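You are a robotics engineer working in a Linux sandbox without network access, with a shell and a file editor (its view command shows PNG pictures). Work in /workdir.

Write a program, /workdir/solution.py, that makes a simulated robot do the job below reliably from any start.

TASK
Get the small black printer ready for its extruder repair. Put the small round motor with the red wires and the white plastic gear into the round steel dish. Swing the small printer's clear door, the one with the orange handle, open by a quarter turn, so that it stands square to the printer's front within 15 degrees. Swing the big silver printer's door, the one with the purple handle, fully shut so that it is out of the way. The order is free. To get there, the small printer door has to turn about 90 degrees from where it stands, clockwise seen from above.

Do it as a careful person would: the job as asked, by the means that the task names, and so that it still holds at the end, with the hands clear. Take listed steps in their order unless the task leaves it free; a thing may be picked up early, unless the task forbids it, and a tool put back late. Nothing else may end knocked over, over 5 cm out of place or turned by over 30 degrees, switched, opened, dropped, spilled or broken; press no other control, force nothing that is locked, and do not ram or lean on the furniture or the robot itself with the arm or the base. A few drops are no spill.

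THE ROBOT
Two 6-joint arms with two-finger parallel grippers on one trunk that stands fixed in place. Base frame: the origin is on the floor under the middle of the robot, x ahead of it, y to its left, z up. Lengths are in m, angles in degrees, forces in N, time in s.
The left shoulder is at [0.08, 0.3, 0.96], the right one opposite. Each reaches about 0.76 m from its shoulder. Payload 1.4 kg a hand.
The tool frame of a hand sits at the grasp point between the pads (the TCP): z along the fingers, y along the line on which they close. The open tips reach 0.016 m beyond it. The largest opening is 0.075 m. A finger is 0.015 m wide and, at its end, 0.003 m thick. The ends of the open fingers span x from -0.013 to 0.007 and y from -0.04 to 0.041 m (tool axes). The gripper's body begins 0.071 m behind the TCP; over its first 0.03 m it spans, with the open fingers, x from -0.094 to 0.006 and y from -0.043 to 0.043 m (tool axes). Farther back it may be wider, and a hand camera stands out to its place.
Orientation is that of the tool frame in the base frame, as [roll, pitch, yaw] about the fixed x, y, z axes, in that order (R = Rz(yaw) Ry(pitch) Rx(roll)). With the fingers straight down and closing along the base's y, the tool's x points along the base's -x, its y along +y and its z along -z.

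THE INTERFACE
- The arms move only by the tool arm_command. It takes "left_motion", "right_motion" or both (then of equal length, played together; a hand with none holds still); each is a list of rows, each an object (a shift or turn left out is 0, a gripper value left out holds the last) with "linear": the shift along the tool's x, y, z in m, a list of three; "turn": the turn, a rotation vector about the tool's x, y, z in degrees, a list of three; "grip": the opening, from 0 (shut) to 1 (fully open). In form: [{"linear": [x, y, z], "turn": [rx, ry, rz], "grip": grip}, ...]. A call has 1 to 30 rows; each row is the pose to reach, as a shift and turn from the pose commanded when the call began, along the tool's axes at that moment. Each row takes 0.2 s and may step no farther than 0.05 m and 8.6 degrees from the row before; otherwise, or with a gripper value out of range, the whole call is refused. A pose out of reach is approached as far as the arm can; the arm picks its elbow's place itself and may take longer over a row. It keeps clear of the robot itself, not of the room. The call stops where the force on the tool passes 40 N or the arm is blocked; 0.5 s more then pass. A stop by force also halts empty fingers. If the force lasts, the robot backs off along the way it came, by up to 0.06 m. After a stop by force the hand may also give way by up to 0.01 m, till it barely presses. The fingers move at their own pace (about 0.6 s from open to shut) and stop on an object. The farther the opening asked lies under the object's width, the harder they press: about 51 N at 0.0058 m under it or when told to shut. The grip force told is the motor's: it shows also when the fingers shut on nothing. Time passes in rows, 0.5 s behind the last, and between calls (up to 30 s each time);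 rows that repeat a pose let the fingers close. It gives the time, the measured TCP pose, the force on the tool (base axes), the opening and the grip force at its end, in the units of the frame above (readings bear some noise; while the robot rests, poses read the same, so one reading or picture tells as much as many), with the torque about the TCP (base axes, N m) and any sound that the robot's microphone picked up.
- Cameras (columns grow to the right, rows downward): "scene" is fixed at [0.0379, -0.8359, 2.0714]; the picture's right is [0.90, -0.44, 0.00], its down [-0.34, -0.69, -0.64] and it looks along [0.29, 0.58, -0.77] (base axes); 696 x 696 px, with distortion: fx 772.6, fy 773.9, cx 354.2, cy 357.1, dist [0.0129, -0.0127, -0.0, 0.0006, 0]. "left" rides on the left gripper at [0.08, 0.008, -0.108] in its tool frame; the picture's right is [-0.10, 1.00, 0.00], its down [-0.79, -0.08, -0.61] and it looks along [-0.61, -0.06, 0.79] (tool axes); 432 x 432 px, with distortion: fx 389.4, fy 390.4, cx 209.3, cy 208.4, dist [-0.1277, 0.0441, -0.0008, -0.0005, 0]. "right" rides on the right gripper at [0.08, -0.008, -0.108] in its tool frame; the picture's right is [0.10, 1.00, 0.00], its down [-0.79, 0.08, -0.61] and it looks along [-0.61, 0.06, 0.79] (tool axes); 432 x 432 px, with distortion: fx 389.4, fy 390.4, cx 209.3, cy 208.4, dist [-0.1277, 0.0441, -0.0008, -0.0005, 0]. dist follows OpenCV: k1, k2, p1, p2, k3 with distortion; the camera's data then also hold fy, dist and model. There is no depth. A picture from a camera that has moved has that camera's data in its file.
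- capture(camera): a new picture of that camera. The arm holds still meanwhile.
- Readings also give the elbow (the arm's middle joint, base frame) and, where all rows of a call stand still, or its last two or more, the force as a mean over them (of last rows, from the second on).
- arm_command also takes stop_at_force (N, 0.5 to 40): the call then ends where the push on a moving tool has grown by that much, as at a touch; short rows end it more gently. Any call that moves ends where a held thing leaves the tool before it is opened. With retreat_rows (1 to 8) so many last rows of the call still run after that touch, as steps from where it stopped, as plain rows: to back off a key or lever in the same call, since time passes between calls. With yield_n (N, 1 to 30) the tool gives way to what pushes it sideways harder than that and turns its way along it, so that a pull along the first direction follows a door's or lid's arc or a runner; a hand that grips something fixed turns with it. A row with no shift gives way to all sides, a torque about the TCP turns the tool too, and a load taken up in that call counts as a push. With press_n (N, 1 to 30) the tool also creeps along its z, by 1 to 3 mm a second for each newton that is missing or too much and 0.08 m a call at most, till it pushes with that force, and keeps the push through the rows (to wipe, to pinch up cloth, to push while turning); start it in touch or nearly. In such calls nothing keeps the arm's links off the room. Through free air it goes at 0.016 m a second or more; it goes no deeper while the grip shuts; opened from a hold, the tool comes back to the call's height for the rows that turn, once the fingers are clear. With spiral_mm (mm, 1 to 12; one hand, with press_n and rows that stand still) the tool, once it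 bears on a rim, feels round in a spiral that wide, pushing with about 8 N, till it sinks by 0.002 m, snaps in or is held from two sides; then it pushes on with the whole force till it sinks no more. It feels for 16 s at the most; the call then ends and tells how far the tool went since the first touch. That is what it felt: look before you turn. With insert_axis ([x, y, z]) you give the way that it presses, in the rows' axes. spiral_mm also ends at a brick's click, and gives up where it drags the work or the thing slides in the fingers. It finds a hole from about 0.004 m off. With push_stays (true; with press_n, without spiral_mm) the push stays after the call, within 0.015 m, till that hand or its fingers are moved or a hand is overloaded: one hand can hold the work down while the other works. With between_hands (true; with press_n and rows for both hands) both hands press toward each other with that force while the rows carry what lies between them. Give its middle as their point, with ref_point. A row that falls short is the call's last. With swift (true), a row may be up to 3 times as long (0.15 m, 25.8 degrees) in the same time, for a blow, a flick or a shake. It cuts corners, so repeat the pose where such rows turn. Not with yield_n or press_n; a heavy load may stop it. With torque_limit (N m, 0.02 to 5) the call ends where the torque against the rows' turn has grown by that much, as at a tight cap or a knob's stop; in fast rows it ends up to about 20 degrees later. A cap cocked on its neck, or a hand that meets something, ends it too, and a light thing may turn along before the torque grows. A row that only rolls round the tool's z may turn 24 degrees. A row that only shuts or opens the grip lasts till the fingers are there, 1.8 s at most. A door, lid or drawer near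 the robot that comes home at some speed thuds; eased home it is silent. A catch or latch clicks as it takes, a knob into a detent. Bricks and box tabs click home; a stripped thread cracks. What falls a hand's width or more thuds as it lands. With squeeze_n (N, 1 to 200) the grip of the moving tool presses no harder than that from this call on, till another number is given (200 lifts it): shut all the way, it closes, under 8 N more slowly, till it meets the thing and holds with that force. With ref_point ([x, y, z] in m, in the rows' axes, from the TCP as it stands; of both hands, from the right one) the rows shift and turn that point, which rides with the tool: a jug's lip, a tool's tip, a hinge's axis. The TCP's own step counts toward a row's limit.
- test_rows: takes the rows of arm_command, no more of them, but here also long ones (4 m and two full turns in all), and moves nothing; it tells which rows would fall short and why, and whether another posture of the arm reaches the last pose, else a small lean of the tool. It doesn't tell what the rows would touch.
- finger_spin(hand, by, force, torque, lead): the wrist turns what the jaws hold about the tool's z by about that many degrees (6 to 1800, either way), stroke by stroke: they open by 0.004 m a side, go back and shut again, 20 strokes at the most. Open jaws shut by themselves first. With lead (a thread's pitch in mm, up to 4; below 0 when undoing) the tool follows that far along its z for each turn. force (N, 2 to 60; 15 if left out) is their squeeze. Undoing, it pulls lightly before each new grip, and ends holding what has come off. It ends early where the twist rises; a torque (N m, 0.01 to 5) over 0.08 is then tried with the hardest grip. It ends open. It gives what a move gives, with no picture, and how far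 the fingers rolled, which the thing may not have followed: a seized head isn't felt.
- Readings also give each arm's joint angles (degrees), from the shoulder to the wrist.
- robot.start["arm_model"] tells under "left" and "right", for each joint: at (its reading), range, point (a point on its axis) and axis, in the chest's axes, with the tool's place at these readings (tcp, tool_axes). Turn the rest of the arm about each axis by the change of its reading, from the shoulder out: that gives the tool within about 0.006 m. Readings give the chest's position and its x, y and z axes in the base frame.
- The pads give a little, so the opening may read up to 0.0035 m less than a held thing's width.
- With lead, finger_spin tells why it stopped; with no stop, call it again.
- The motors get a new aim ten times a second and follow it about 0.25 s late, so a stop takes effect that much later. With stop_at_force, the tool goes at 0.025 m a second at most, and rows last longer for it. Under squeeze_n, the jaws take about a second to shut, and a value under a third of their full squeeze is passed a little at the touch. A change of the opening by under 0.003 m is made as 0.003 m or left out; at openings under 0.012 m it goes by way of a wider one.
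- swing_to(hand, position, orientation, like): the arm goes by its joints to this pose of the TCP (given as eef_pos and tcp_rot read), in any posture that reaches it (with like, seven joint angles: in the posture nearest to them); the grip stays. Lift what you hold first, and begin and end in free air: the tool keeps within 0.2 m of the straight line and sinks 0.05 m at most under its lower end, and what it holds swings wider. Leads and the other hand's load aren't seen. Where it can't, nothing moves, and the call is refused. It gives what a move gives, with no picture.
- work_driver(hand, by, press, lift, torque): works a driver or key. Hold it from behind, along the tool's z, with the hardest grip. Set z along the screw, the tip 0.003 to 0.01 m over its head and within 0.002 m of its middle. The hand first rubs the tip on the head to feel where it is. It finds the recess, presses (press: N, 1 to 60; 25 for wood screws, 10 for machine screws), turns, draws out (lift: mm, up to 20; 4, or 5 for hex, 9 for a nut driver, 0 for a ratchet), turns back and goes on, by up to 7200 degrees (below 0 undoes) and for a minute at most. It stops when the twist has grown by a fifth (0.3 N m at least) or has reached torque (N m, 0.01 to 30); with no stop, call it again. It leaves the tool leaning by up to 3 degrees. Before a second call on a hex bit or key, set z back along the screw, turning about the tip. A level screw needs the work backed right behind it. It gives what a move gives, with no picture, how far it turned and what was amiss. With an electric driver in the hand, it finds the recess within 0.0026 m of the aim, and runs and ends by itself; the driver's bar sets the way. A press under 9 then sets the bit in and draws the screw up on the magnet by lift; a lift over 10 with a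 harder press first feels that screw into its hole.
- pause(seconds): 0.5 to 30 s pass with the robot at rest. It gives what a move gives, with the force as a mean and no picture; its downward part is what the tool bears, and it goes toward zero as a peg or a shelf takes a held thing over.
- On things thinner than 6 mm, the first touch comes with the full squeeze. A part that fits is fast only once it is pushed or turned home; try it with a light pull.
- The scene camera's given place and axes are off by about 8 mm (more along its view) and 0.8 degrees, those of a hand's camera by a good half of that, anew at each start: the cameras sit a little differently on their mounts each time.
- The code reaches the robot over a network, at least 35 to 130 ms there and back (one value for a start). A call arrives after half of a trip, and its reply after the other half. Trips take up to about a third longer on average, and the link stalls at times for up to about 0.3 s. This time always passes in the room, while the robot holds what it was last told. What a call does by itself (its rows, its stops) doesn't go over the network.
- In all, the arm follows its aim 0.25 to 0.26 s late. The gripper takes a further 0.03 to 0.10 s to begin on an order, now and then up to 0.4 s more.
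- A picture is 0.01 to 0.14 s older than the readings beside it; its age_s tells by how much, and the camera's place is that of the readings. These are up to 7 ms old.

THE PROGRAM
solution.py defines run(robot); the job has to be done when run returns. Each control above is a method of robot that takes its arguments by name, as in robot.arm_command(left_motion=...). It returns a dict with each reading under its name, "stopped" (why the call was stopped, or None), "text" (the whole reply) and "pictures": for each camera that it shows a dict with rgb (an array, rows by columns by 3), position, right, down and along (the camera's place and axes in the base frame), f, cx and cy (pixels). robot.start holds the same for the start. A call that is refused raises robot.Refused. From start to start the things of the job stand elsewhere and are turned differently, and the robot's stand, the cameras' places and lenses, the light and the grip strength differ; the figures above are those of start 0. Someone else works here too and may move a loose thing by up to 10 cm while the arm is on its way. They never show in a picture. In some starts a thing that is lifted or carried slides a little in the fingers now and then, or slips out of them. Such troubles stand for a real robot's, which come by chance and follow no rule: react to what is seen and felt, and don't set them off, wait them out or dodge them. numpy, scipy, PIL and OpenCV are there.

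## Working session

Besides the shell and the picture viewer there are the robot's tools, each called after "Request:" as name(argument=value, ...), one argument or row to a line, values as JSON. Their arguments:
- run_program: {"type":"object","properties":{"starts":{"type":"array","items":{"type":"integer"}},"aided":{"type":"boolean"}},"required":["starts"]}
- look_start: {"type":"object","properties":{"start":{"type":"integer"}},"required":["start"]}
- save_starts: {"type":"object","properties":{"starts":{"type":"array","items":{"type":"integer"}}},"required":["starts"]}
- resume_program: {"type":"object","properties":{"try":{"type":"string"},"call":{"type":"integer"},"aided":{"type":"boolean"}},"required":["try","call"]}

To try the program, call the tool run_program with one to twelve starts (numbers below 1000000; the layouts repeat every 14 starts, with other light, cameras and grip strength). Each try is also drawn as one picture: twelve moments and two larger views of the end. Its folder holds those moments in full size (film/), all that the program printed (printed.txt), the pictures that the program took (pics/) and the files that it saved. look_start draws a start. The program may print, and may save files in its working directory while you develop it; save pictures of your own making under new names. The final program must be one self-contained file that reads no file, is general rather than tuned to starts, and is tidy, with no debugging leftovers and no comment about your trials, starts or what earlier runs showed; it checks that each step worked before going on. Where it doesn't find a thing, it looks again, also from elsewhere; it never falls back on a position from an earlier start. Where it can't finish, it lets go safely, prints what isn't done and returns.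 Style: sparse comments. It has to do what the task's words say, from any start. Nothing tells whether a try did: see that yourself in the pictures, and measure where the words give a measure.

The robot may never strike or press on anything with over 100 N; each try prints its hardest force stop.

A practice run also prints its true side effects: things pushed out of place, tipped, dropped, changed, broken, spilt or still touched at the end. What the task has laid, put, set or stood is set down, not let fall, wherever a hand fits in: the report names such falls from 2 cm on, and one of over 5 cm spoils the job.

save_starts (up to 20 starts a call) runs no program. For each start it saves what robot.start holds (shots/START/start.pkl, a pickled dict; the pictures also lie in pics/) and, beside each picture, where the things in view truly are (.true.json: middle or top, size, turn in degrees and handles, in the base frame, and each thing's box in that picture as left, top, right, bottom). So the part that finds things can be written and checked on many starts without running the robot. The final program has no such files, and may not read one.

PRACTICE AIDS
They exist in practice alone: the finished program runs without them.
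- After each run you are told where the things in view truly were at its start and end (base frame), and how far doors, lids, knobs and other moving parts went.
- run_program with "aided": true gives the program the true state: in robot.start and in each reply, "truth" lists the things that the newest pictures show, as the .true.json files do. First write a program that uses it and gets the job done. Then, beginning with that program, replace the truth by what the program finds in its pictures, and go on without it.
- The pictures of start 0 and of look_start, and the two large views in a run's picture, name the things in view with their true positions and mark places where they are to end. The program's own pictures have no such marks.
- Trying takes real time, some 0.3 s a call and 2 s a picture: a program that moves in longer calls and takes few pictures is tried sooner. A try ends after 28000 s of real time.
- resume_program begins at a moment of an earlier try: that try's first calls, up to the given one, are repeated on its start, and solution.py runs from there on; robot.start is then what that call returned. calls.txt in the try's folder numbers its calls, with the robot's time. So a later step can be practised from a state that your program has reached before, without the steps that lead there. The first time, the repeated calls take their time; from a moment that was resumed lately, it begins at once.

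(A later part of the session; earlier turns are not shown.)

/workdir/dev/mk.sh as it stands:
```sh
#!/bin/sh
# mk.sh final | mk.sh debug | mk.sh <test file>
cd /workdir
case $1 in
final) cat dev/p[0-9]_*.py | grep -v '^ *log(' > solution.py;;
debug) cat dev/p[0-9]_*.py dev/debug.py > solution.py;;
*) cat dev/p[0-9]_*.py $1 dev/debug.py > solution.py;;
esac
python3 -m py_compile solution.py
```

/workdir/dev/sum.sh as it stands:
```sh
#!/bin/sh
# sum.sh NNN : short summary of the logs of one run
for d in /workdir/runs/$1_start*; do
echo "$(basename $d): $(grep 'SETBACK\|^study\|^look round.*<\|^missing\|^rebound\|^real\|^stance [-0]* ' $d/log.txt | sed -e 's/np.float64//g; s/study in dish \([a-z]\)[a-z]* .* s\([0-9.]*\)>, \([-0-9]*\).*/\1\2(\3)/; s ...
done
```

Request:
run_program(
  starts=[63,61,33,45],
)

```text
start 63: the program ran to its end; ended at 253 s after 178 calls; force stops 0; side effects: none; picture: runs/020_start63/film.png
truly, at the start (base frame, m): small round motor middle [0.465, 0.047, 0.76], turned -146.0 degrees; steel parts dish middle [0.375, 0.127, 0.766], turned -135.0 degrees; white gear middle [0.401, 0.263, 0.757], turned -33.0 degrees; small printer door middle [0.762, 0.21, 1.002], turned to 0.0 degrees (shut 0.0, open 115.0); big printer door middle [0.682, -0.485, 1.038], turned to 70.0 degrees (shut 0.0, open 160.0); glue stick middle [0.414, 0.357, 0.798], turned -45.0 degrees; large brass insert middle [0.417, 0.431, 0.772], slid to 0.0 (shut 0.0, open 0.006); printed block middle [0.417, 0.431, 0.76], turned -45.0 degrees; filament end middle [0.349, 0.428, 0.752], turned -37.0 degrees; label maker power button middle [0.569, 0.283, 0.79], slid to -0.0 (shut 0.0, open 0.002); printed block middle [0.361, 0.488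, 0.76], turned -45.0 degrees; label maker middle [0.582, 0.251, 0.775], turned -31.0 degrees; label maker print button middle [0.617, 0.254, 0.79], slid to -0.0 (shut 0.0, open 0.002); printer print button middle [0.64, -0.294, 0.796], slid to -0.0 (shut 0.0, open 0.002); brass standoff middle [0.536, -0.105, 0.752], turned -113.0 degrees; steel drive gear middle [0.586, 0.1, 0.754], turned -15.0 degrees
truly, at the end (base frame, m): small round motor middle [0.381, 0.124, 0.771], turned -147.0 degrees; steel parts dish middle [0.375, 0.127, 0.766], turned -135.0 degrees; white gear middle [0.392, 0.109, 0.774], turned -144.0 degrees; small printer door middle [0.582, 0.206, 1.002], turned to 90.0 degrees (shut 0.0, open 115.0); big printer door middle [0.697, -0.291, 1.038], turned to 0.0 degrees (shut 0.0, open 160.0); glue stick middle [0.414, 0.357, 0.798], turned -45.0 degrees; filament end middle [0.349, 0.428, 0.752], turned -37.0 degrees; printed block middle [0.417, 0.431, 0.76], turned -45.0 degrees; label maker power button middle [0.569, 0.283, 0.79], slid to -0.0 (shut 0.0, open 0.002); pliers middle [0.218, 0.542, 0.758], turned -41.0 degrees; failed print middle [0.426, 0.55, 0.756], turned -70.0 degrees; printer print button middle [0.64, -0.294, 0.796], slid to -0.0 (shut 0.0, open 0.002); label maker middle [0.582, 0.251, 0.775], turned -31.0 degrees; brass standoff middle [0.536, -0.105, 0.752], turned -113.0 degrees; label maker print button middle [0.617, 0.254, 0.79], slid to -0.0 (shut 0.0, open 0.002); printer heat button middle [0.654, -0.308, 0.796], slid to -0.0 (shut 0.0, open 0.002)
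truly, parts that move: small printer door turns from 0 (shut) to 115 (open) degrees: 0 at the start, 0 to 90 on the way, 90 at the end; big printer door turns from 0 (shut) to 160 (open) degrees: 70 at the start, -0 to 70.6 on the way, 0 at the end; large brass insert slides from 0 (shut) to 6 (open) mm: 0 at the start, 0 to 0 on the way, 0 at the end; label maker power button slides from 0 (shut) to 2 (open) mm: -0 at the start, -0 to -0 on the way, -0 at the end; label maker print button slides from 0 (shut) to 2 (open) mm: -0 at the start, -0 to -0 on the way, -0 at the end; printer print button slides from 0 (shut) to 2 (open) mm: -0 at the start, -0 to -0 on the way, -0 at the end; small printer print button slides from 0 (shut) to 2 (open) mm: -0 at the start, -0 to -0 on the way, -0 at the end; small printer heat button slides from 0 (shut) to 2 (open) mm: -0 at the start, -0 to -0 on the way, -0 at the end

start 61: the program ran to its end; ended at 303 s after 200 calls; force stops 0; side effects: none; picture: runs/020_start61/film.png
truly, at the start (base frame, m): small round motor middle [0.464, 0.023, 0.76], turned 85.0 degrees; steel parts dish middle [0.308, 0.176, 0.766], turned 156.0 degrees; white gear middle [0.297, 0.4, 0.757], turned 134.0 degrees; small printer door middle [0.762, 0.21, 1.002], turned to 0.0 degrees (shut 0.0, open 115.0); big printer door middle [0.682, -0.485, 1.038], turned to 70.0 degrees (shut 0.0, open 160.0); glue stick middle [0.414, 0.357, 0.798], turned -45.0 degrees; large brass insert middle [0.417, 0.431, 0.772], slid to 0.0 (shut 0.0, open 0.006); printed block middle [0.417, 0.431, 0.76], turned -45.0 degrees; filament end middle [0.349, 0.428, 0.752], turned -37.0 degrees; label maker power button middle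 [0.569, 0.283, 0.79], slid to -0.0 (shut 0.0, open 0.002); label maker middle [0.582, 0.251, 0.775], turned -31.0 degrees; printed block middle [0.361, 0.488, 0.76], turned -45.0 degrees; label maker print button middle [0.617, 0.254, 0.79], slid to -0.0 (shut 0.0, open 0.002); printer print button middle [0.64, -0.294, 0.796], slid to -0.0 (shut 0.0, open 0.002); printer heat button middle [0.654, -0.308, 0.796], slid to -0.0 (shut 0.0, open 0.002); brass standoff middle [0.536, -0.105, 0.752], turned -113.0 degrees
truly, at the end (base frame, m): small round motor middle [0.307, 0.172, 0.771], turned 72.0 degrees; steel parts dish middle [0.307, 0.176, 0.766], turned 156.0 degrees; white gear middle [0.291, 0.177, 0.768], turned 32.0 degrees; small printer door middle [0.58, 0.208, 1.002], turned to 91.1 degrees (shut 0.0, open 115.0); big printer door middle [0.697, -0.291, 1.038], turned to 0.0 degrees (shut 0.0, open 160.0); glue stick middle [0.414, 0.357, 0.798], turned -45.0 degrees; filament end middle [0.349, 0.428, 0.752], turned -37.0 degrees; printed block middle [0.417, 0.431, 0.76], turned -45.0 degrees; printed block middle [0.361, 0.488, 0.76], turned -45.0 degrees; press handle middle [0.312, 0.637, 0.954], slid to -0.0 (shut 0.0, open 0.058); threaded rod middle [0.643, -0.173, 0.95], turned to -0.0 degrees (shut 0.0, open 360.0); label maker power button middle [0.569, 0.283, 0.79], slid to -0.0 (shut 0.0, open 0.002); pliers middle [0.218, 0.542, 0.758], turned -41.0 degrees; printer print button middle [0.64, -0.294, 0.796], slid to -0.0 (shut 0.0, open 0.002); printer heat button middle [0.654, -0.308, 0.796], slid to -0.0 (shut 0.0, open 0.002); brass standoff middle [0.536, -0.105, 0.752], turned -113.0 degrees
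truly, parts that move: small printer door turns from 0 (shut) to 115 (open) degrees: 0 at the start, 0 to 91.1 on the way, 91.1 at the end; big printer door turns from 0 (shut) to 160 (open) degrees: 70 at the start, -0 to 70.8 on the way, 0 at the end; large brass insert slides from 0 (shut) to 6 (open) mm: 0 at the start, 0 to 0 on the way, 0 at the end; label maker power button slides from 0 (shut) to 2 (open) mm: -0 at the start, -0 to -0 on the way, -0 at the end; label maker print button slides from 0 (shut) to 2 (open) mm: -0 at the start, -0 to -0 on the way, -0 at the end; printer print button slides from 0 (shut) to 2 (open) mm: -0 at the start, -0 to -0 on the way, -0 at the end; printer heat button slides from 0 (shut) to 2 (open) mm: -0 at the start, -0 to -0 on the way, -0 at the end; press handle slides from 0 (shut) to 58 (open) mm: -0 at the start, -0 to -0 on the way, -0 at the end

start 33: the program ran to its end; ended at 295 s after 174 calls; force stops 1, the hardest at 40 N; side effects: none; picture: runs/020_start33/film.png
truly, at the start (base frame, m): small round motor middle [0.464, 0.023, 0.76], turned 85.0 degrees; steel parts dish middle [0.308, 0.176, 0.766], turned 156.0 degrees; white gear middle [0.297, 0.4, 0.757], turned 134.0 degrees; small printer door middle [0.762, 0.21, 1.002], turned to 0.0 degrees (shut 0.0, open 115.0); big printer door middle [0.682, -0.485, 1.038], turned to 70.0 degrees (shut 0.0, open 160.0); glue stick middle [0.414, 0.357, 0.798], turned -45.0 degrees; large brass insert middle [0.417, 0.431, 0.772], slid to 0.0 (shut 0.0, open 0.006); printed block middle [0.417, 0.431, 0.76], turned -45.0 degrees; filament end middle [0.349, 0.428, 0.752], turned -37.0 degrees; label maker power button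 middle [0.569, 0.283, 0.79], slid to -0.0 (shut 0.0, open 0.002); printed block middle [0.361, 0.488, 0.76], turned -45.0 degrees; label maker middle [0.582, 0.251, 0.775], turned -31.0 degrees; label maker print button middle [0.617, 0.254, 0.79], slid to -0.0 (shut 0.0, open 0.002); printer print button middle [0.64, -0.294, 0.796], slid to -0.0 (shut 0.0, open 0.002); printer heat button middle [0.654, -0.308, 0.796], slid to -0.0 (shut 0.0, open 0.002); failed print middle [0.426, 0.55, 0.756], turned -70.0 degrees
truly, at the end (base frame, m): steel parts dish middle [0.306, 0.176, 0.766], turned 154.0 degrees; small printer door middle [0.582, 0.206, 1.002], turned to 90.0 degrees (shut 0.0, open 115.0); big printer door middle [0.697, -0.291, 1.038], turned to 0.0 degrees (shut 0.0, open 160.0); glue stick middle [0.414, 0.357, 0.798], turned -45.0 degrees; filament end middle [0.349, 0.428, 0.752], turned -37.0 degrees; printed block middle [0.417, 0.431, 0.76], turned -45.0 degrees; printed block middle [0.361, 0.488, 0.76], turned -45.0 degrees; press handle middle [0.312, 0.637, 0.954], slid to -0.0 (shut 0.0, open 0.058); pliers middle [0.218, 0.542, 0.758], turned -41.0 degrees; failed print middle [0.426, 0.55, 0.756], turned -70.0 degrees; printer print button middle [0.64, -0.294, 0.796], slid to -0.0 (shut 0.0, open 0.002); printer heat button middle [0.654, -0.308, 0.796], slid to -0.0 (shut 0.0, open 0.002); brass standoff middle [0.536, -0.105, 0.752], turned -113.0 degrees; iron's lead middle [0.315, 0.702, 0.972]; label maker middle [0.582, 0.251, 0.775], turned -31.0 degrees; printer home button middle [0.669, -0.321, 0.796], slid to -0.0 (shut 0.0, open 0.002)
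truly, parts that move: small printer door turns from 0 (shut) to 115 (open) degrees: 0 at the start, 0 to 90 on the way, 90 at the end; big printer door turns from 0 (shut) to 160 (open) degrees: 70 at the start, -0 to 70.7 on the way, 0 at the end; large brass insert slides from 0 (shut) to 6 (open) mm: 0 at the start, 0 to 0 on the way, 0 at the end; label maker power button slides from 0 (shut) to 2 (open) mm: -0 at the start, -0 to -0 on the way, -0 at the end; label maker print button slides from 0 (shut) to 2 (open) mm: -0 at the start, -0 to -0 on the way, -0 at the end; printer print button slides from 0 (shut) to 2 (open) mm: -0 at the start, -0 to -0 on the way, -0 at the end; printer heat button slides from 0 (shut) to 2 (open) mm: -0 at the start, -0 to -0 on the way, -0 at the end; press handle slides from 0 (shut) to 58 (open) mm: -0 at the start, -0 to -0 on the way, -0 at the end

start 45: the program ran to its end; ended at 246 s after 174 calls; force stops 0; side effects: none; picture: runs/020_start45/film.png
truly, at the start (base frame, m): small round motor middle [0.412, 0.025, 0.76], turned -149.0 degrees; steel parts dish middle [0.291, 0.151, 0.766], turned 84.0 degrees; white gear middle [0.328, 0.332, 0.757], turned 127.0 degrees; small printer door middle [0.762, 0.21, 1.002], turned to 0.0 degrees (shut 0.0, open 115.0); big printer door middle [0.682, -0.485, 1.038], turned to 70.0 degrees (shut 0.0, open 160.0); glue stick middle [0.414, 0.357, 0.798], turned -45.0 degrees; large brass insert middle [0.417, 0.431, 0.772], slid to 0.0 (shut 0.0, open 0.006); printed block middle [0.417, 0.431, 0.76], turned -45.0 degrees; filament end middle [0.349, 0.428, 0.752], turned -37.0 degrees; label maker power button middle [0.569, 0.283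, 0.79], slid to -0.0 (shut 0.0, open 0.002); label maker middle [0.582, 0.251, 0.775], turned -31.0 degrees; printed block middle [0.361, 0.488, 0.76], turned -45.0 degrees; label maker print button middle [0.617, 0.254, 0.79], slid to -0.0 (shut 0.0, open 0.002); printer print button middle [0.64, -0.294, 0.796], slid to -0.0 (shut 0.0, open 0.002); printer heat button middle [0.654, -0.308, 0.796], slid to -0.0 (shut 0.0, open 0.002); brass standoff middle [0.536, -0.105, 0.752], turned -113.0 degrees
truly, at the end (base frame, m): small round motor middle [0.301, 0.151, 0.771], turned -153.0 degrees; steel parts dish middle [0.293, 0.151, 0.766], turned 81.0 degrees; white gear middle [0.311, 0.134, 0.768], turned 135.0 degrees; small printer door middle [0.581, 0.207, 1.002], turned to 90.7 degrees (shut 0.0, open 115.0); big printer door middle [0.697, -0.291, 1.038], turned to 0.0 degrees (shut 0.0, open 160.0); glue stick middle [0.414, 0.357, 0.798], turned -45.0 degrees; filament end middle [0.349, 0.428, 0.752], turned -37.0 degrees; printed block middle [0.417, 0.431, 0.76], turned -45.0 degrees; printed block middle [0.361, 0.488, 0.76], turned -45.0 degrees; press handle middle [0.312, 0.637, 0.954], slid to -0.0 (shut 0.0, open 0.058); label maker power button middle [0.569, 0.283, 0.79], slid to -0.0 (shut 0.0, open 0.002); threaded rod middle [0.643, -0.173, 0.95], turned to -0.0 degrees (shut 0.0, open 360.0); pliers middle [0.218, 0.542, 0.758], turned -41.0 degrees; failed print middle [0.426, 0.55, 0.756], turned -70.0 degrees; label maker middle [0.582, 0.251, 0.775], turned -31.0 degrees; printer print button middle [0.64, -0.294, 0.796], slid to -0.0 (shut 0.0, open 0.002)
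truly, parts that move: small printer door turns from 0 (shut) to 115 (open) degrees: 0 at the start, 0 to 90.7 on the way, 90.7 at the end; big printer door turns from 0 (shut) to 160 (open) degrees: 70 at the start, 0 to 70.6 on the way, 0 at the end; large brass insert slides from 0 (shut) to 6 (open) mm: 0 at the start, 0 to 0 on the way, 0 at the end; label maker power button slides from 0 (shut) to 2 (open) mm: -0 at the start, -0 to -0 on the way, -0 at the end; label maker print button slides from 0 (shut) to 2 (open) mm: -0 at the start, -0 to -0 on the way, -0 at the end; printer print button slides from 0 (shut) to 2 (open) mm: -0 at the start, -0 to -0 on the way, -0 at the end; printer heat button slides from 0 (shut) to 2 (open) mm: -0 at the start, -0 to -0 on the way, -0 at the end; press handle slides from 0 (shut) to 58 (open) mm: -0 at the start, -0 to -0 on the way, -0 at the end
```

```bash
cd /workdir && dev/sum.sh 020; grep -h '^calib\|REGRIP' runs/020_*/log.txt; grep -n -B8 -A12 'stopped in' runs/020_start33/log.txt | cut -c1-170 | head -50
```

```text
020_start33: m0.41(8) Fm0.44@6 g0.34(0) m0.39(8) Fm0.41@9 stance 0 -5 -10  missing -0.3 rebound None SETBACK the right arm was stopped: stopped in row 4 (right hand): the force on the tool passed its limit at 40 rebound -1.1 rt 544 
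020_start45: m0.56(4) g0.49(0) m0.56(4)  missing -0.4 rebound None rebound -2.8 rt 352 
020_start61: SETBACK the left arm was stopped: stopped in row 4 (left hand): the held thing left the tool; the commanded po Fm0.59@5 m0.57(8) g0.34(0) m0.57(8)  missing -1.2 rebound None rebound 1.5 rt 451 
020_start63: m0.47(6) g0.41(0) m0.50(5) stance 0 -5 -5  missing 1.7 rebound None rebound 1.6 rt 355 
calib [ 0.  -0.1 -0.3 -0.8  2.6 -1.4] [-8.4  0.   3.9] 123
calib [-0.  -0.3 -0.2  0.4  2.3 -1.9] [-8.4  0.2  3.5]
calib [ 0.   0.4  0.4  2.9 -0.4 -2.4] [-3.1 -0.5  4.9]
calib [-0.   0.1  0.4  0.8  0.1 -0.6] [ 1.   1.2 -4.5] 88
calib [0.  0.1 0.5 3.  0.6 0.1] [ 1.2  1.3 -4.7]
calib [ 0.   0.1 -0.  -3.6 -2.3 -0.6] [ 5.4 -2.  -8.7]
calib [-0.  -0.1 -0.2 -1.1  2.1 -2.6] [-5.4  1.7  4.9] 103
calib [ 0.  -0.2 -0.2  0.6  2.4 -2.6] [-5.2  1.8  4.4]
calib [-0.   0.3  0.4  2.9 -0.4 -2.1] [0.4 4.5 0. ]
calib [ 0.   0.3 -0.  -2.5 -1.7 -1.3] [-6.1  3.4  5.9] 114
calib [-0.   0.2  0.1  1.5 -1.  -3.2] [-6.   3.4  5.5]
calib [-0.   0.2  0.2 -2.6  0.1 -2.1] [-1.3 -2.5 -2. ]
243-   [163] r t281.8 n4 at [ 536.4 -244.1 1039. ] lag [-4.  -9.6 -3.2] [-0.4  0.6 -2. ] yaw 2 dn 10 F [-6.7 -2.1 -0.3] gap 11.2 
244-asked 66.5 turned 64.5 skew -2.1
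245-   [164] r t283.2 n4 at [ 542.2 -234.2 1039.2] lag [-4.1 -9.4 -3.1] [-0.3  0.5 -1.8] yaw 1 dn 10 F [-7.2 -2.1 -1.3] gap 11.2 
246-asked 68.5 turned 66.5 skew -2.1
247-   [165] r t284.6 n4 at [ 547.  -226.  1038.9] lag [ -5.6 -10.7  -3.3] [-0.3  0.7 -1.8] yaw 0 dn 10 F [-9.8 -3.  -0.5] gap 11.2 
248-asked 70.5 turned 68.2 skew -2.1
249-   [166] r t286.0 n4 at [ 549.2 -222.8 1038.3] lag [ -9.8 -16.8  -4.1] [-0.5  1.5 -3.3] yaw -0 dn 10 F [-19.3  -5.8  -0.6] gap 11.2 
250-asked 72.5 turned 68.9 skew -2.1
251:   [167] r t287.3 n4 at [ 554.2 -217.1 1039.2] lag [ -9.1 -16.7  -3.2] [-0.6  1.6 -2.8] yaw -1 dn 10 F [-0.6 -0.2  0.8] gap 10.9 stopped in row 4 (right hand): the fo
252-   [168] r t288.1 n1 at [ 554.2 -217.1 1039.2] lag [0. 0. 0.] [0. 0. 0.] yaw -1 dn 10 F [-0.7 -1.2  0.1] gap 10.9  stops so far: 1, the hardest at 40 N
253-   [169] r t289.6 n2 at [ 554.3 -217.4 1039.1] lag [ 0.1 -0.3  0. ] [-0.   0.  -0.1] yaw -1 dn 10 F [-1.   0.6 -0.4] gap 38.0  stops so far: 1, the hardest at 40 N
254-   [170] r t291.0 n4 at [ 507.5 -217.6 1046.2] lag [ 2.5 -0.9 -1.6] [-0.3  0.4  0. ] yaw -1 dn 10 F [4.5 1.7 1.8] gap 38.0  stops so far: 1, the hardest at 40 N
255:SETBACK the right arm was stopped: stopped in row 4 (right hand): the force on the tool passed its limit at 40 N (the readings are from after the stop); the commanded
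256-stance 0.012 5 10
257-   [172] r t292.3 n3 at [ 434.2 -231.8 1006.4] lag [ 1.6  1.3 -1.8] [0.1 0.2 0.3] yaw 5 dn 10 F [3.5 1.9 1.4] gap 38.0  stops so far: 1, the hardest at 40 N
258-   [173] cap 32 right
259-handle <557.8 -219.0 1036.7 yaw -123 tilt 0 s0.74> [(102, 0.53), (-165, 0.67), (-123, 0.74), (-123, 0.73)]
260-rebound -1.1314089828565241
261-   [174] r t295.1 n8 at [ 349.8 -299.3  998.5] lag [-0.2  0.7 -1.4] [-0.  -0.3  0.4] yaw 0 dn 60 F [-4.4  1.3 -3.3] gap 38.0  stops so far: 1, the hardest at 40 N
262-real time 544
```

```bash
cd /workdir && dev/mk.sh final && python3 tmp/unused.py; awk 'length>120' solution.py; grep -n 'log(' solution.py; wc -l solution.py; cp solution.py dev/old/final_v20.py; grep -n '#' solution.py | cut -c1-170
```

```text
unused def run
attrs never read set()
133:            grey = np.log(gaussian_filter(view.rgb.mean(axis=2), 0.7) + 10)
1181 solution.py
14:# Edges of one shut finger in the tool frame: its inner face, then its outer side.
329:        # A tube seen end-on proves nothing either way.
415:# The motor's origin is the middle of its back, the gear's that of its disc; z runs along their shafts.
435:# The flange's shine counts for less where the motor is tipped or lies on steel.
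537:# A thing shows as a patch of some colour, radius and height, with its origin within `spread` of it.
538:# `lumps` are balls that fill it; it lies on its `hull`, in one of the attitudes `rests`.
540:# A held part's hull and outline in the tool frame, the fingers' gap, and the tool's pose where it took the part.
558:# Directions in each part that the fingers should close across, longer where it matters more.
987:# hinge: its place from the handle's bar, in the handle's axes; approach: the tool's heading at the handle.
998:# Where a handle lies in the tool frame when the camera sees all of it from close by.
1018:    # Seen end-on, the bow is a mere line that fits at any distance.
```

Request:
run_program(
  starts=[66,67,68,69,70,71,72,73,74,75,76,77],
)

```text
start 66: the program ran to its end; ended at 308 s after 204 calls; force stops 0; side effects: none; picture: runs/021_start66/film.png
truly, at the start (base frame, m): small round motor middle [0.467, 0.16, 0.76], turned 145.0 degrees; steel parts dish middle [0.346, 0.214, 0.766], turned -139.0 degrees; white gear middle [0.362, 0.364, 0.757], turned 127.0 degrees; small printer door middle [0.762, 0.281, 1.002], turned to 0.0 degrees (shut 0.0, open 115.0); big printer door middle [0.682, -0.415, 1.038], turned to 70.0 degrees (shut 0.0, open 160.0); glue stick middle [0.414, 0.428, 0.798], turned -45.0 degrees; label maker power button middle [0.569, 0.354, 0.79], slid to -0.0 (shut 0.0, open 0.002); label maker middle [0.582, 0.322, 0.775], turned -31.0 degrees; printed block middle [0.417, 0.502, 0.76], turned -45.0 degrees; label maker print button middle [0.617, 0.325, 0.79], slid to -0.0 (shut 0.0, open 0.002); filament end middle [0.349, 0.498, 0.752], turned -37.0 degrees; steel drive gear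 middle [0.586, 0.171, 0.754], turned -15.0 degrees; printer print button middle [0.64, -0.223, 0.796], slid to -0.0 (shut 0.0, open 0.002); printer heat button middle [0.654, -0.237, 0.796], slid to -0.0 (shut 0.0, open 0.002); printer home button middle [0.669, -0.251, 0.796], slid to -0.0 (shut 0.0, open 0.002); purple spacer middle [0.62, 0.17, 0.753], turned -3.0 degrees
truly, at the end (base frame, m): small round motor middle [0.346, 0.21, 0.771], turned 144.0 degrees; steel parts dish middle [0.346, 0.214, 0.766], turned -138.0 degrees; white gear middle [0.329, 0.186, 0.768], turned -113.0 degrees; small printer door middle [0.583, 0.275, 1.002], turned to 89.0 degrees (shut 0.0, open 115.0); big printer door middle [0.697, -0.22, 1.038], turned to 0.0 degrees (shut 0.0, open 160.0); glue stick middle [0.414, 0.428, 0.798], turned -45.0 degrees; filament end middle [0.349, 0.498, 0.752], turned -37.0 degrees; printed block middle [0.417, 0.502, 0.76], turned -45.0 degrees; printed block middle [0.361, 0.559, 0.76], turned -45.0 degrees; label maker power button middle [0.569, 0.354, 0.79], slid to -0.0 (shut 0.0, open 0.002); threaded rod middle [0.643, -0.102, 0.95], turned to -0.0 degrees (shut 0.0, open 360.0); printer print button middle [0.64, -0.223, 0.796], slid to -0.0 (shut 0.0, open 0.002); printer heat button middle [0.654, -0.237, 0.796], slid to -0.0 (shut 0.0, open 0.002); label maker middle [0.582, 0.322, 0.775], turned -31.0 degrees; printer home button middle [0.669, -0.251, 0.796], slid to -0.0 (shut 0.0, open 0.002); pliers middle [0.218, 0.612, 0.758], turned -41.0 degrees
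truly, parts that move: small printer door turns from 0 (shut) to 115 (open) degrees: 0 at the start, 0 to 89 on the way, 89 at the end; big printer door turns from 0 (shut) to 160 (open) degrees: 70 at the start, -0 to 70.6 on the way, 0 at the end; label maker power button slides from 0 (shut) to 2 (open) mm: -0 at the start, -0 to -0 on the way, -0 at the end; label maker print button slides from 0 (shut) to 2 (open) mm: -0 at the start, -0 to -0 on the way, -0 at the end; printer print button slides from 0 (shut) to 2 (open) mm: -0 at the start, -0 to -0 on the way, -0 at the end; printer heat button slides from 0 (shut) to 2 (open) mm: -0 at the start, -0 to -0 on the way, -0 at the end; printer home button slides from 0 (shut) to 2 (open) mm: -0 at the start, -0 to -0 on the way, -0 at the end; printer bed button slides from 0 (shut) to 2 (open) mm: -0 at the start, -0 to -0 on the way, -0 at the end

start 67: the program ran to its end; ended at 245 s after 175 calls; force stops 0; side effects: none; picture: runs/021_start67/film.png
truly, at the start (base frame, m): small round motor middle [0.485, 0.118, 0.76], turned -93.0 degrees; steel parts dish middle [0.424, 0.24, 0.766], turned -45.0 degrees; white gear middle [0.328, 0.303, 0.757], turned 92.0 degrees; small printer door middle [0.762, 0.281, 1.002], turned to 0.0 degrees (shut 0.0, open 115.0); big printer door middle [0.682, -0.415, 1.038], turned to 70.0 degrees (shut 0.0, open 160.0); glue stick middle [0.414, 0.428, 0.798], turned -45.0 degrees; label maker power button middle [0.569, 0.354, 0.79], slid to -0.0 (shut 0.0, open 0.002); label maker middle [0.582, 0.322, 0.775], turned -31.0 degrees; printed block middle [0.417, 0.502, 0.76], turned -45.0 degrees; filament end middle [0.349, 0.498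, 0.752], turned -37.0 degrees; label maker print button middle [0.617, 0.325, 0.79], slid to -0.0 (shut 0.0, open 0.002); steel drive gear middle [0.586, 0.171, 0.754], turned -15.0 degrees; printer print button middle [0.64, -0.223, 0.796], slid to -0.0 (shut 0.0, open 0.002); printer heat button middle [0.654, -0.237, 0.796], slid to -0.0 (shut 0.0, open 0.002); printed block middle [0.361, 0.559, 0.76], turned -45.0 degrees; printer home button middle [0.669, -0.251, 0.796], slid to -0.0 (shut 0.0, open 0.002)
truly, at the end (base frame, m): small round motor middle [0.429, 0.236, 0.771], turned -97.0 degrees; steel parts dish middle [0.424, 0.24, 0.766], turned -45.0 degrees; white gear middle [0.457, 0.239, 0.768], turned 12.0 degrees; small printer door middle [0.582, 0.276, 1.002], turned to 89.8 degrees (shut 0.0, open 115.0); big printer door middle [0.697, -0.22, 1.038], turned to 0.0 degrees (shut 0.0, open 160.0); glue stick middle [0.414, 0.428, 0.798], turned -45.0 degrees; filament end middle [0.349, 0.498, 0.752], turned -37.0 degrees; printed block middle [0.417, 0.502, 0.76], turned -45.0 degrees; printed block middle [0.361, 0.559, 0.76], turned -45.0 degrees; label maker power button middle [0.569, 0.354, 0.79], slid to -0.0 (shut 0.0, open 0.002); threaded rod middle [0.643, -0.102, 0.95], turned to -0.0 degrees (shut 0.0, open 360.0); press handle middle [0.312, 0.708, 0.954], slid to -0.0 (shut 0.0, open 0.058); printer print button middle [0.64, -0.223, 0.796], slid to -0.0 (shut 0.0, open 0.002); pliers middle [0.218, 0.612, 0.758], turned -41.0 degrees; label maker middle [0.582, 0.322, 0.775], turned -31.0 degrees; printer heat button middle [0.654, -0.237, 0.796], slid to -0.0 (shut 0.0, open 0.002)
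truly, parts that move: small printer door turns from 0 (shut) to 115 (open) degrees: 0 at the start, 0 to 89.8 on the way, 89.8 at the end; big printer door turns from 0 (shut) to 160 (open) degrees: 70 at the start, -0 to 70.7 on the way, 0 at the end; label maker power button slides from 0 (shut) to 2 (open) mm: -0 at the start, -0 to -0 on the way, -0 at the end; label maker print button slides from 0 (shut) to 2 (open) mm: -0 at the start, -0 to -0 on the way, -0 at the end; printer print button slides from 0 (shut) to 2 (open) mm: -0 at the start, -0 to -0 on the way, -0 at the end; printer heat button slides from 0 (shut) to 2 (open) mm: -0 at the start, -0 to -0 on the way, -0 at the end; printer home button slides from 0 (shut) to 2 (open) mm: -0 at the start, -0 to -0 on the way, -0 at the end; press handle slides from 0 (shut) to 58 (open) mm: -0 at the start, -0 to -0 on the way, -0 at the end

start 68: the program ran to its end; ended at 243 s after 174 calls; force stops 0; side effects: none; picture: runs/021_start68/film.png
truly, at the start (base frame, m): small round motor middle [0.444, 0.148, 0.76], turned -32.0 degrees; steel parts dish middle [0.424, 0.311, 0.766], turned -45.0 degrees; white gear middle [0.279, 0.416, 0.757], turned 61.0 degrees; small printer door middle [0.762, 0.352, 1.002], turned to 0.0 degrees (shut 0.0, open 115.0); big printer door middle [0.682, -0.344, 1.038], turned to 70.0 degrees (shut 0.0, open 160.0); glue stick middle [0.414, 0.499, 0.798], turned -45.0 degrees; 6 mm screw middle [0.555, 0.201, 0.752], turned -9.0 degrees; label maker power button middle [0.569, 0.425, 0.79], slid to -0.0 (shut 0.0, open 0.002); steel drive gear middle [0.586, 0.241, 0.754], turned -15.0 degrees; steel pin middle [0.582, 0.208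, 0.751], turned -55.0 degrees; 12 mm screw middle [0.524, 0.137, 0.752], turned -163.0 degrees; steel pin middle [0.59, 0.221, 0.751], turned -25.0 degrees; steel pin middle [0.59, 0.214, 0.751], turned -31.0 degrees; label maker middle [0.582, 0.393, 0.775], turned -31.0 degrees; 6 mm screw middle [0.534, 0.126, 0.752], turned 36.0 degrees; label maker print button middle [0.617, 0.395, 0.79], slid to -0.0 (shut 0.0, open 0.002)
truly, at the end (base frame, m): small round motor middle [0.432, 0.315, 0.771], turned -31.0 degrees; steel parts dish middle [0.424, 0.311, 0.766], turned -45.0 degrees; white gear middle [0.445, 0.336, 0.768], turned 69.0 degrees; small printer door middle [0.582, 0.347, 1.002], turned to 90.0 degrees (shut 0.0, open 115.0); big printer door middle [0.697, -0.149, 1.038], turned to 0.0 degrees (shut 0.0, open 160.0); glue stick middle [0.414, 0.499, 0.798], turned -45.0 degrees; filament end middle [0.349, 0.569, 0.752], turned -37.0 degrees; large brass insert middle [0.417, 0.573, 0.772], slid to 0.0 (shut 0.0, open 0.006); label maker power button middle [0.569, 0.425, 0.79], slid to -0.0 (shut 0.0, open 0.002); printed block middle [0.417, 0.573, 0.76], turned -45.0 degrees; label maker middle [0.582, 0.393, 0.775], turned -31.0 degrees; printed block middle [0.361, 0.629, 0.76], turned -45.0 degrees; label maker print button middle [0.617, 0.395, 0.79], slid to -0.0 (shut 0.0, open 0.002); printer print button middle [0.64, -0.153, 0.796], slid to -0.0 (shut 0.0, open 0.002); steel drive gear middle [0.586, 0.241, 0.754], turned -15.0 degrees; printer heat button middle [0.654, -0.166, 0.796], slid to -0.0 (shut 0.0, open 0.002)
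truly, parts that move: small printer door turns from 0 (shut) to 115 (open) degrees: 0 at the start, 0 to 90 on the way, 90 at the end; big printer door turns from 0 (shut) to 160 (open) degrees: 70 at the start, -0 to 70.5 on the way, 0 at the end; label maker power button slides from 0 (shut) to 2 (open) mm: -0 at the start, -0 to -0 on the way, -0 at the end; label maker print button slides from 0 (shut) to 2 (open) mm: -0 at the start, -0 to -0 on the way, -0 at the end; large brass insert slides from 0 (shut) to 6 (open) mm: 0 at the start, 0 to 0 on the way, 0 at the end; printer home button slides from 0 (shut) to 2 (open) mm: -0 at the start, -0 to -0 on the way, -0 at the end; printer bed button slides from 0 (shut) to 2 (open) mm: -0 at the start, -0 to -0 on the way, -0 at the end; printer light button slides from 0 (shut) to 2 (open) mm: -0 at the start, -0 to -0 on the way, -0 at the end

start 69: the program ran to its end; ended at 312 s after 182 calls; force stops 0; side effects: none; picture: runs/021_start69/film.png
truly, at the start (base frame, m): small round motor middle [0.386, 0.046, 0.76], turned -158.0 degrees; steel parts dish middle [0.424, 0.17, 0.766], turned -45.0 degrees; white gear middle [0.294, 0.245, 0.757], turned -98.0 degrees; small printer door middle [0.762, 0.21, 1.002], turned to 0.0 degrees (shut 0.0, open 115.0); big printer door middle [0.682, -0.485, 1.038], turned to 70.0 degrees (shut 0.0, open 160.0); glue stick middle [0.414, 0.357, 0.798], turned -45.0 degrees; large brass insert middle [0.417, 0.431, 0.772], slid to 0.0 (shut 0.0, open 0.006); printed block middle [0.417, 0.431, 0.76], turned -45.0 degrees; filament end middle [0.349, 0.428, 0.752], turned -37.0 degrees; label maker power button middle [0.569,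 0.283, 0.79], slid to -0.0 (shut 0.0, open 0.002); label maker middle [0.582, 0.251, 0.775], turned -31.0 degrees; printed block middle [0.361, 0.488, 0.76], turned -45.0 degrees; label maker print button middle [0.617, 0.254, 0.79], slid to -0.0 (shut 0.0, open 0.002); printer print button middle [0.64, -0.294, 0.796], slid to -0.0 (shut 0.0, open 0.002); printer heat button middle [0.654, -0.308, 0.796], slid to -0.0 (shut 0.0, open 0.002); brass standoff middle [0.536, -0.105, 0.752], turned -113.0 degrees
truly, at the end (base frame, m): small round motor middle [0.424, 0.165, 0.771], turned -164.0 degrees; steel parts dish middle [0.424, 0.17, 0.766], turned -45.0 degrees; white gear middle [0.435, 0.137, 0.768], turned -60.0 degrees; small printer door middle [0.584, 0.204, 1.002], turned to 88.9 degrees (shut 0.0, open 115.0); big printer door middle [0.697, -0.291, 1.038], turned to 0.0 degrees (shut 0.0, open 160.0); glue stick middle [0.414, 0.357, 0.798], turned -45.0 degrees; printed block middle [0.417, 0.431, 0.76], turned -45.0 degrees; printed block middle [0.361, 0.488, 0.76], turned -45.0 degrees; press handle middle [0.312, 0.637, 0.954], slid to -0.0 (shut 0.0, open 0.058); threaded rod middle [0.643, -0.173, 0.95], turned to -0.0 degrees (shut 0.0, open 360.0); label maker power button middle [0.569, 0.283, 0.79], slid to -0.0 (shut 0.0, open 0.002); pliers middle [0.218, 0.542, 0.758], turned -41.0 degrees; failed print middle [0.426, 0.55, 0.756], turned -70.0 degrees; printer print button middle [0.64, -0.294, 0.796], slid to -0.0 (shut 0.0, open 0.002); printer heat button middle [0.654, -0.308, 0.796], slid to -0.0 (shut 0.0, open 0.002); brass standoff middle [0.536, -0.105, 0.752], turned -113.0 degrees
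truly, parts that move: small printer door turns from 0 (shut) to 115 (open) degrees: 0 at the start, 0 to 88.9 on the way, 88.9 at the end; big printer door turns from 0 (shut) to 160 (open) degrees: 70 at the start, -0 to 70.6 on the way, 0 at the end; large brass insert slides from 0 (shut) to 6 (open) mm: 0 at the start, 0 to 0 on the way, 0 at the end; label maker power button slides from 0 (shut) to 2 (open) mm: -0 at the start, -0 to -0 on the way, -0 at the end; label maker print button slides from 0 (shut) to 2 (open) mm: -0 at the start, -0 to -0 on the way, -0 at the end; printer print button slides from 0 (shut) to 2 (open) mm: -0 at the start, -0 to -0 on the way, -0 at the end; printer heat button slides from 0 (shut) to 2 (open) mm: -0 at the start, -0 to -0 on the way, -0 at the end; threaded rod turns from 0 (shut) to 360 (open) degrees: -0 at the start, -0 to -0 on the way, -0 at the end

start 70: the program ran to its end; ended at 247 s after 175 calls; force stops 0; side effects: none; picture: runs/021_start70/film.png
truly, at the start (base frame, m): small round motor middle [0.483, 0.139, 0.76], turned -37.0 degrees; steel parts dish middle [0.39, 0.231, 0.766], turned 140.0 degrees; white gear middle [0.267, 0.283, 0.757], turned -53.0 degrees; small printer door middle [0.762, 0.281, 1.002], turned to 0.0 degrees (shut 0.0, open 115.0); big printer door middle [0.682, -0.415, 1.038], turned to 70.0 degrees (shut 0.0, open 160.0); glue stick middle [0.414, 0.428, 0.798], turned -45.0 degrees; label maker power button middle [0.569, 0.354, 0.79], slid to -0.0 (shut 0.0, open 0.002); label maker middle [0.582, 0.322, 0.775], turned -31.0 degrees; printed block middle [0.417, 0.502, 0.76], turned -45.0 degrees; label maker print button middle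 [0.617, 0.325, 0.79], slid to -0.0 (shut 0.0, open 0.002); filament end middle [0.349, 0.498, 0.752], turned -37.0 degrees; steel drive gear middle [0.586, 0.171, 0.754], turned -15.0 degrees; printer print button middle [0.64, -0.223, 0.796], slid to -0.0 (shut 0.0, open 0.002); printer heat button middle [0.654, -0.237, 0.796], slid to -0.0 (shut 0.0, open 0.002); printer home button middle [0.669, -0.251, 0.796], slid to -0.0 (shut 0.0, open 0.002); purple spacer middle [0.62, 0.17, 0.753], turned -3.0 degrees
truly, at the end (base frame, m): small round motor middle [0.393, 0.234, 0.771], turned -38.0 degrees; steel parts dish middle [0.39, 0.231, 0.766], turned 140.0 degrees; white gear middle [0.407, 0.258, 0.768], turned 61.0 degrees; small printer door middle [0.582, 0.276, 1.002], turned to 89.8 degrees (shut 0.0, open 115.0); big printer door middle [0.697, -0.22, 1.038], turned to 0.0 degrees (shut 0.0, open 160.0); glue stick middle [0.414, 0.428, 0.798], turned -45.0 degrees; filament end middle [0.349, 0.498, 0.752], turned -37.0 degrees; printed block middle [0.417, 0.502, 0.76], turned -45.0 degrees; label maker power button middle [0.569, 0.354, 0.79], slid to -0.0 (shut 0.0, open 0.002); printed block middle [0.361, 0.559, 0.76], turned -45.0 degrees; threaded rod middle [0.643, -0.102, 0.95], turned to -0.0 degrees (shut 0.0, open 360.0); printer print button middle [0.64, -0.223, 0.796], slid to -0.0 (shut 0.0, open 0.002); printer heat button middle [0.654, -0.237, 0.796], slid to -0.0 (shut 0.0, open 0.002); label maker middle [0.582, 0.322, 0.775], turned -31.0 degrees; label maker print button middle [0.617, 0.325, 0.79], slid to -0.0 (shut 0.0, open 0.002); printer home button middle [0.669, -0.251, 0.796], slid to -0.0 (shut 0.0, open 0.002)
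truly, parts that move: small printer door turns from 0 (shut) to 115 (open) degrees: 0 at the start, 0 to 89.8 on the way, 89.8 at the end; big printer door turns from 0 (shut) to 160 (open) degrees: 70 at the start, -0 to 70.6 on the way, 0 at the end; label maker power button slides from 0 (shut) to 2 (open) mm: -0 at the start, -0 to -0 on the way, -0 at the end; label maker print button slides from 0 (shut) to 2 (open) mm: -0 at the start, -0 to -0 on the way, -0 at the end; printer print button slides from 0 (shut) to 2 (open) mm: -0 at the start, -0 to -0 on the way, -0 at the end; printer heat button slides from 0 (shut) to 2 (open) mm: -0 at the start, -0 to -0 on the way, -0 at the end; printer home button slides from 0 (shut) to 2 (open) mm: -0 at the start, -0 to -0 on the way, -0 at the end; press handle slides from 0 (shut) to 58 (open) mm: -0 at the start, -0 to -0 on the way, -0 at the end

start 71: the program ran to its end; ended at 255 s after 173 calls; force stops 0; side effects: none; picture: runs/021_start71/film.png
truly, at the start (base frame, m): small round motor middle [0.455, 0.083, 0.76], turned 102.0 degrees; steel parts dish middle [0.396, 0.233, 0.766], turned 41.0 degrees; white gear middle [0.258, 0.393, 0.757], turned 98.0 degrees; small printer door middle [0.762, 0.281, 1.002], turned to 0.0 degrees (shut 0.0, open 115.0); big printer door middle [0.682, -0.415, 1.038], turned to 70.0 degrees (shut 0.0, open 160.0); glue stick middle [0.414, 0.428, 0.798], turned -45.0 degrees; label maker power button middle [0.569, 0.354, 0.79], slid to -0.0 (shut 0.0, open 0.002); label maker middle [0.582, 0.322, 0.775], turned -31.0 degrees; printed block middle [0.417, 0.502, 0.76], turned -45.0 degrees; label maker print button middle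 [0.617, 0.325, 0.79], slid to -0.0 (shut 0.0, open 0.002); steel drive gear middle [0.586, 0.171, 0.754], turned -15.0 degrees; printer print button middle [0.64, -0.223, 0.796], slid to -0.0 (shut 0.0, open 0.002); printer heat button middle [0.654, -0.237, 0.796], slid to -0.0 (shut 0.0, open 0.002); printed block middle [0.361, 0.559, 0.76], turned -45.0 degrees; purple spacer middle [0.62, 0.17, 0.753], turned -3.0 degrees; printer home button middle [0.669, -0.251, 0.796], slid to -0.0 (shut 0.0, open 0.002)
truly, at the end (base frame, m): small round motor middle [0.397, 0.229, 0.771], turned 87.0 degrees; steel parts dish middle [0.393, 0.233, 0.766], turned 39.0 degrees; white gear middle [0.375, 0.233, 0.768], turned 33.0 degrees; small printer door middle [0.579, 0.279, 1.002], turned to 91.8 degrees (shut 0.0, open 115.0); big printer door middle [0.697, -0.22, 1.038], turned to 0.0 degrees (shut 0.0, open 160.0); glue stick middle [0.414, 0.428, 0.798], turned -45.0 degrees; printed block middle [0.417, 0.502, 0.76], turned -45.0 degrees; label maker power button middle [0.569, 0.354, 0.79], slid to -0.0 (shut 0.0, open 0.002); printed block middle [0.361, 0.559, 0.76], turned -45.0 degrees; label maker middle [0.582, 0.322, 0.775], turned -31.0 degrees; label maker print button middle [0.617, 0.325, 0.79], slid to -0.0 (shut 0.0, open 0.002); threaded rod middle [0.643, -0.102, 0.95], turned to -0.0 degrees (shut 0.0, open 360.0); press handle middle [0.312, 0.708, 0.954], slid to -0.0 (shut 0.0, open 0.058); printer print button middle [0.64, -0.223, 0.796], slid to -0.0 (shut 0.0, open 0.002); printer heat button middle [0.654, -0.237, 0.796], slid to -0.0 (shut 0.0, open 0.002); pliers middle [0.218, 0.612, 0.758], turned -41.0 degrees
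truly, parts that move: small printer door turns from 0 (shut) to 115 (open) degrees: 0 at the start, 0 to 91.8 on the way, 91.8 at the end; big printer door turns from 0 (shut) to 160 (open) degrees: 70 at the start, 0 to 70.6 on the way, 0 at the end; label maker power button slides from 0 (shut) to 2 (open) mm: -0 at the start, -0 to -0 on the way, -0 at the end; label maker print button slides from 0 (shut) to 2 (open) mm: -0 at the start, -0 to -0 on the way, -0 at the end; printer print button slides from 0 (shut) to 2 (open) mm: -0 at the start, -0 to -0 on the way, -0 at the end; printer heat button slides from 0 (shut) to 2 (open) mm: -0 at the start, -0 to -0 on the way, -0 at the end; printer home button slides from 0 (shut) to 2 (open) mm: -0 at the start, -0 to -0 on the way, -0 at the end; press handle slides from 0 (shut) to 58 (open) mm: -0 at the start, -0 to -0 on the way, -0 at the end

start 72: the program ran to its end; ended at 259 s after 175 calls; force stops 0; side effects: none; picture: runs/021_start72/film.png
truly, at the start (base frame, m): small round motor middle [0.425, 0.129, 0.76], turned -143.0 degrees; steel parts dish middle [0.32, 0.186, 0.766], turned -140.0 degrees; white gear middle [0.253, 0.49, 0.757], turned 116.0 degrees; small printer door middle [0.727, 0.316, 1.002], turned to 0.0 degrees (shut 0.0, open 115.0); big printer door middle [0.646, -0.379, 1.038], turned to 70.0 degrees (shut 0.0, open 160.0); glue stick middle [0.378, 0.463, 0.798], turned -45.0 degrees; label maker middle [0.547, 0.357, 0.775], turned -31.0 degrees; label maker print button middle [0.582, 0.36, 0.79], slid to -0.0 (shut 0.0, open 0.002); steel drive gear middle [0.551, 0.206, 0.754], turned -15.0 degrees; purple spacer middle [0.584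, 0.205, 0.753], turned -3.0 degrees; 12 mm screw middle [0.488, 0.102, 0.752], turned -163.0 degrees; 34 mm screw middle [0.514, 0.112, 0.752], turned 96.0 degrees; printer heat button middle [0.619, -0.202, 0.796], slid to -0.0 (shut 0.0, open 0.002); shim ring middle [0.506, 0.106, 0.75], turned -35.0 degrees; washer middle [0.532, 0.115, 0.75], turned -35.0 degrees; printer home button middle [0.633, -0.215, 0.796], slid to -0.0 (shut 0.0, open 0.002)
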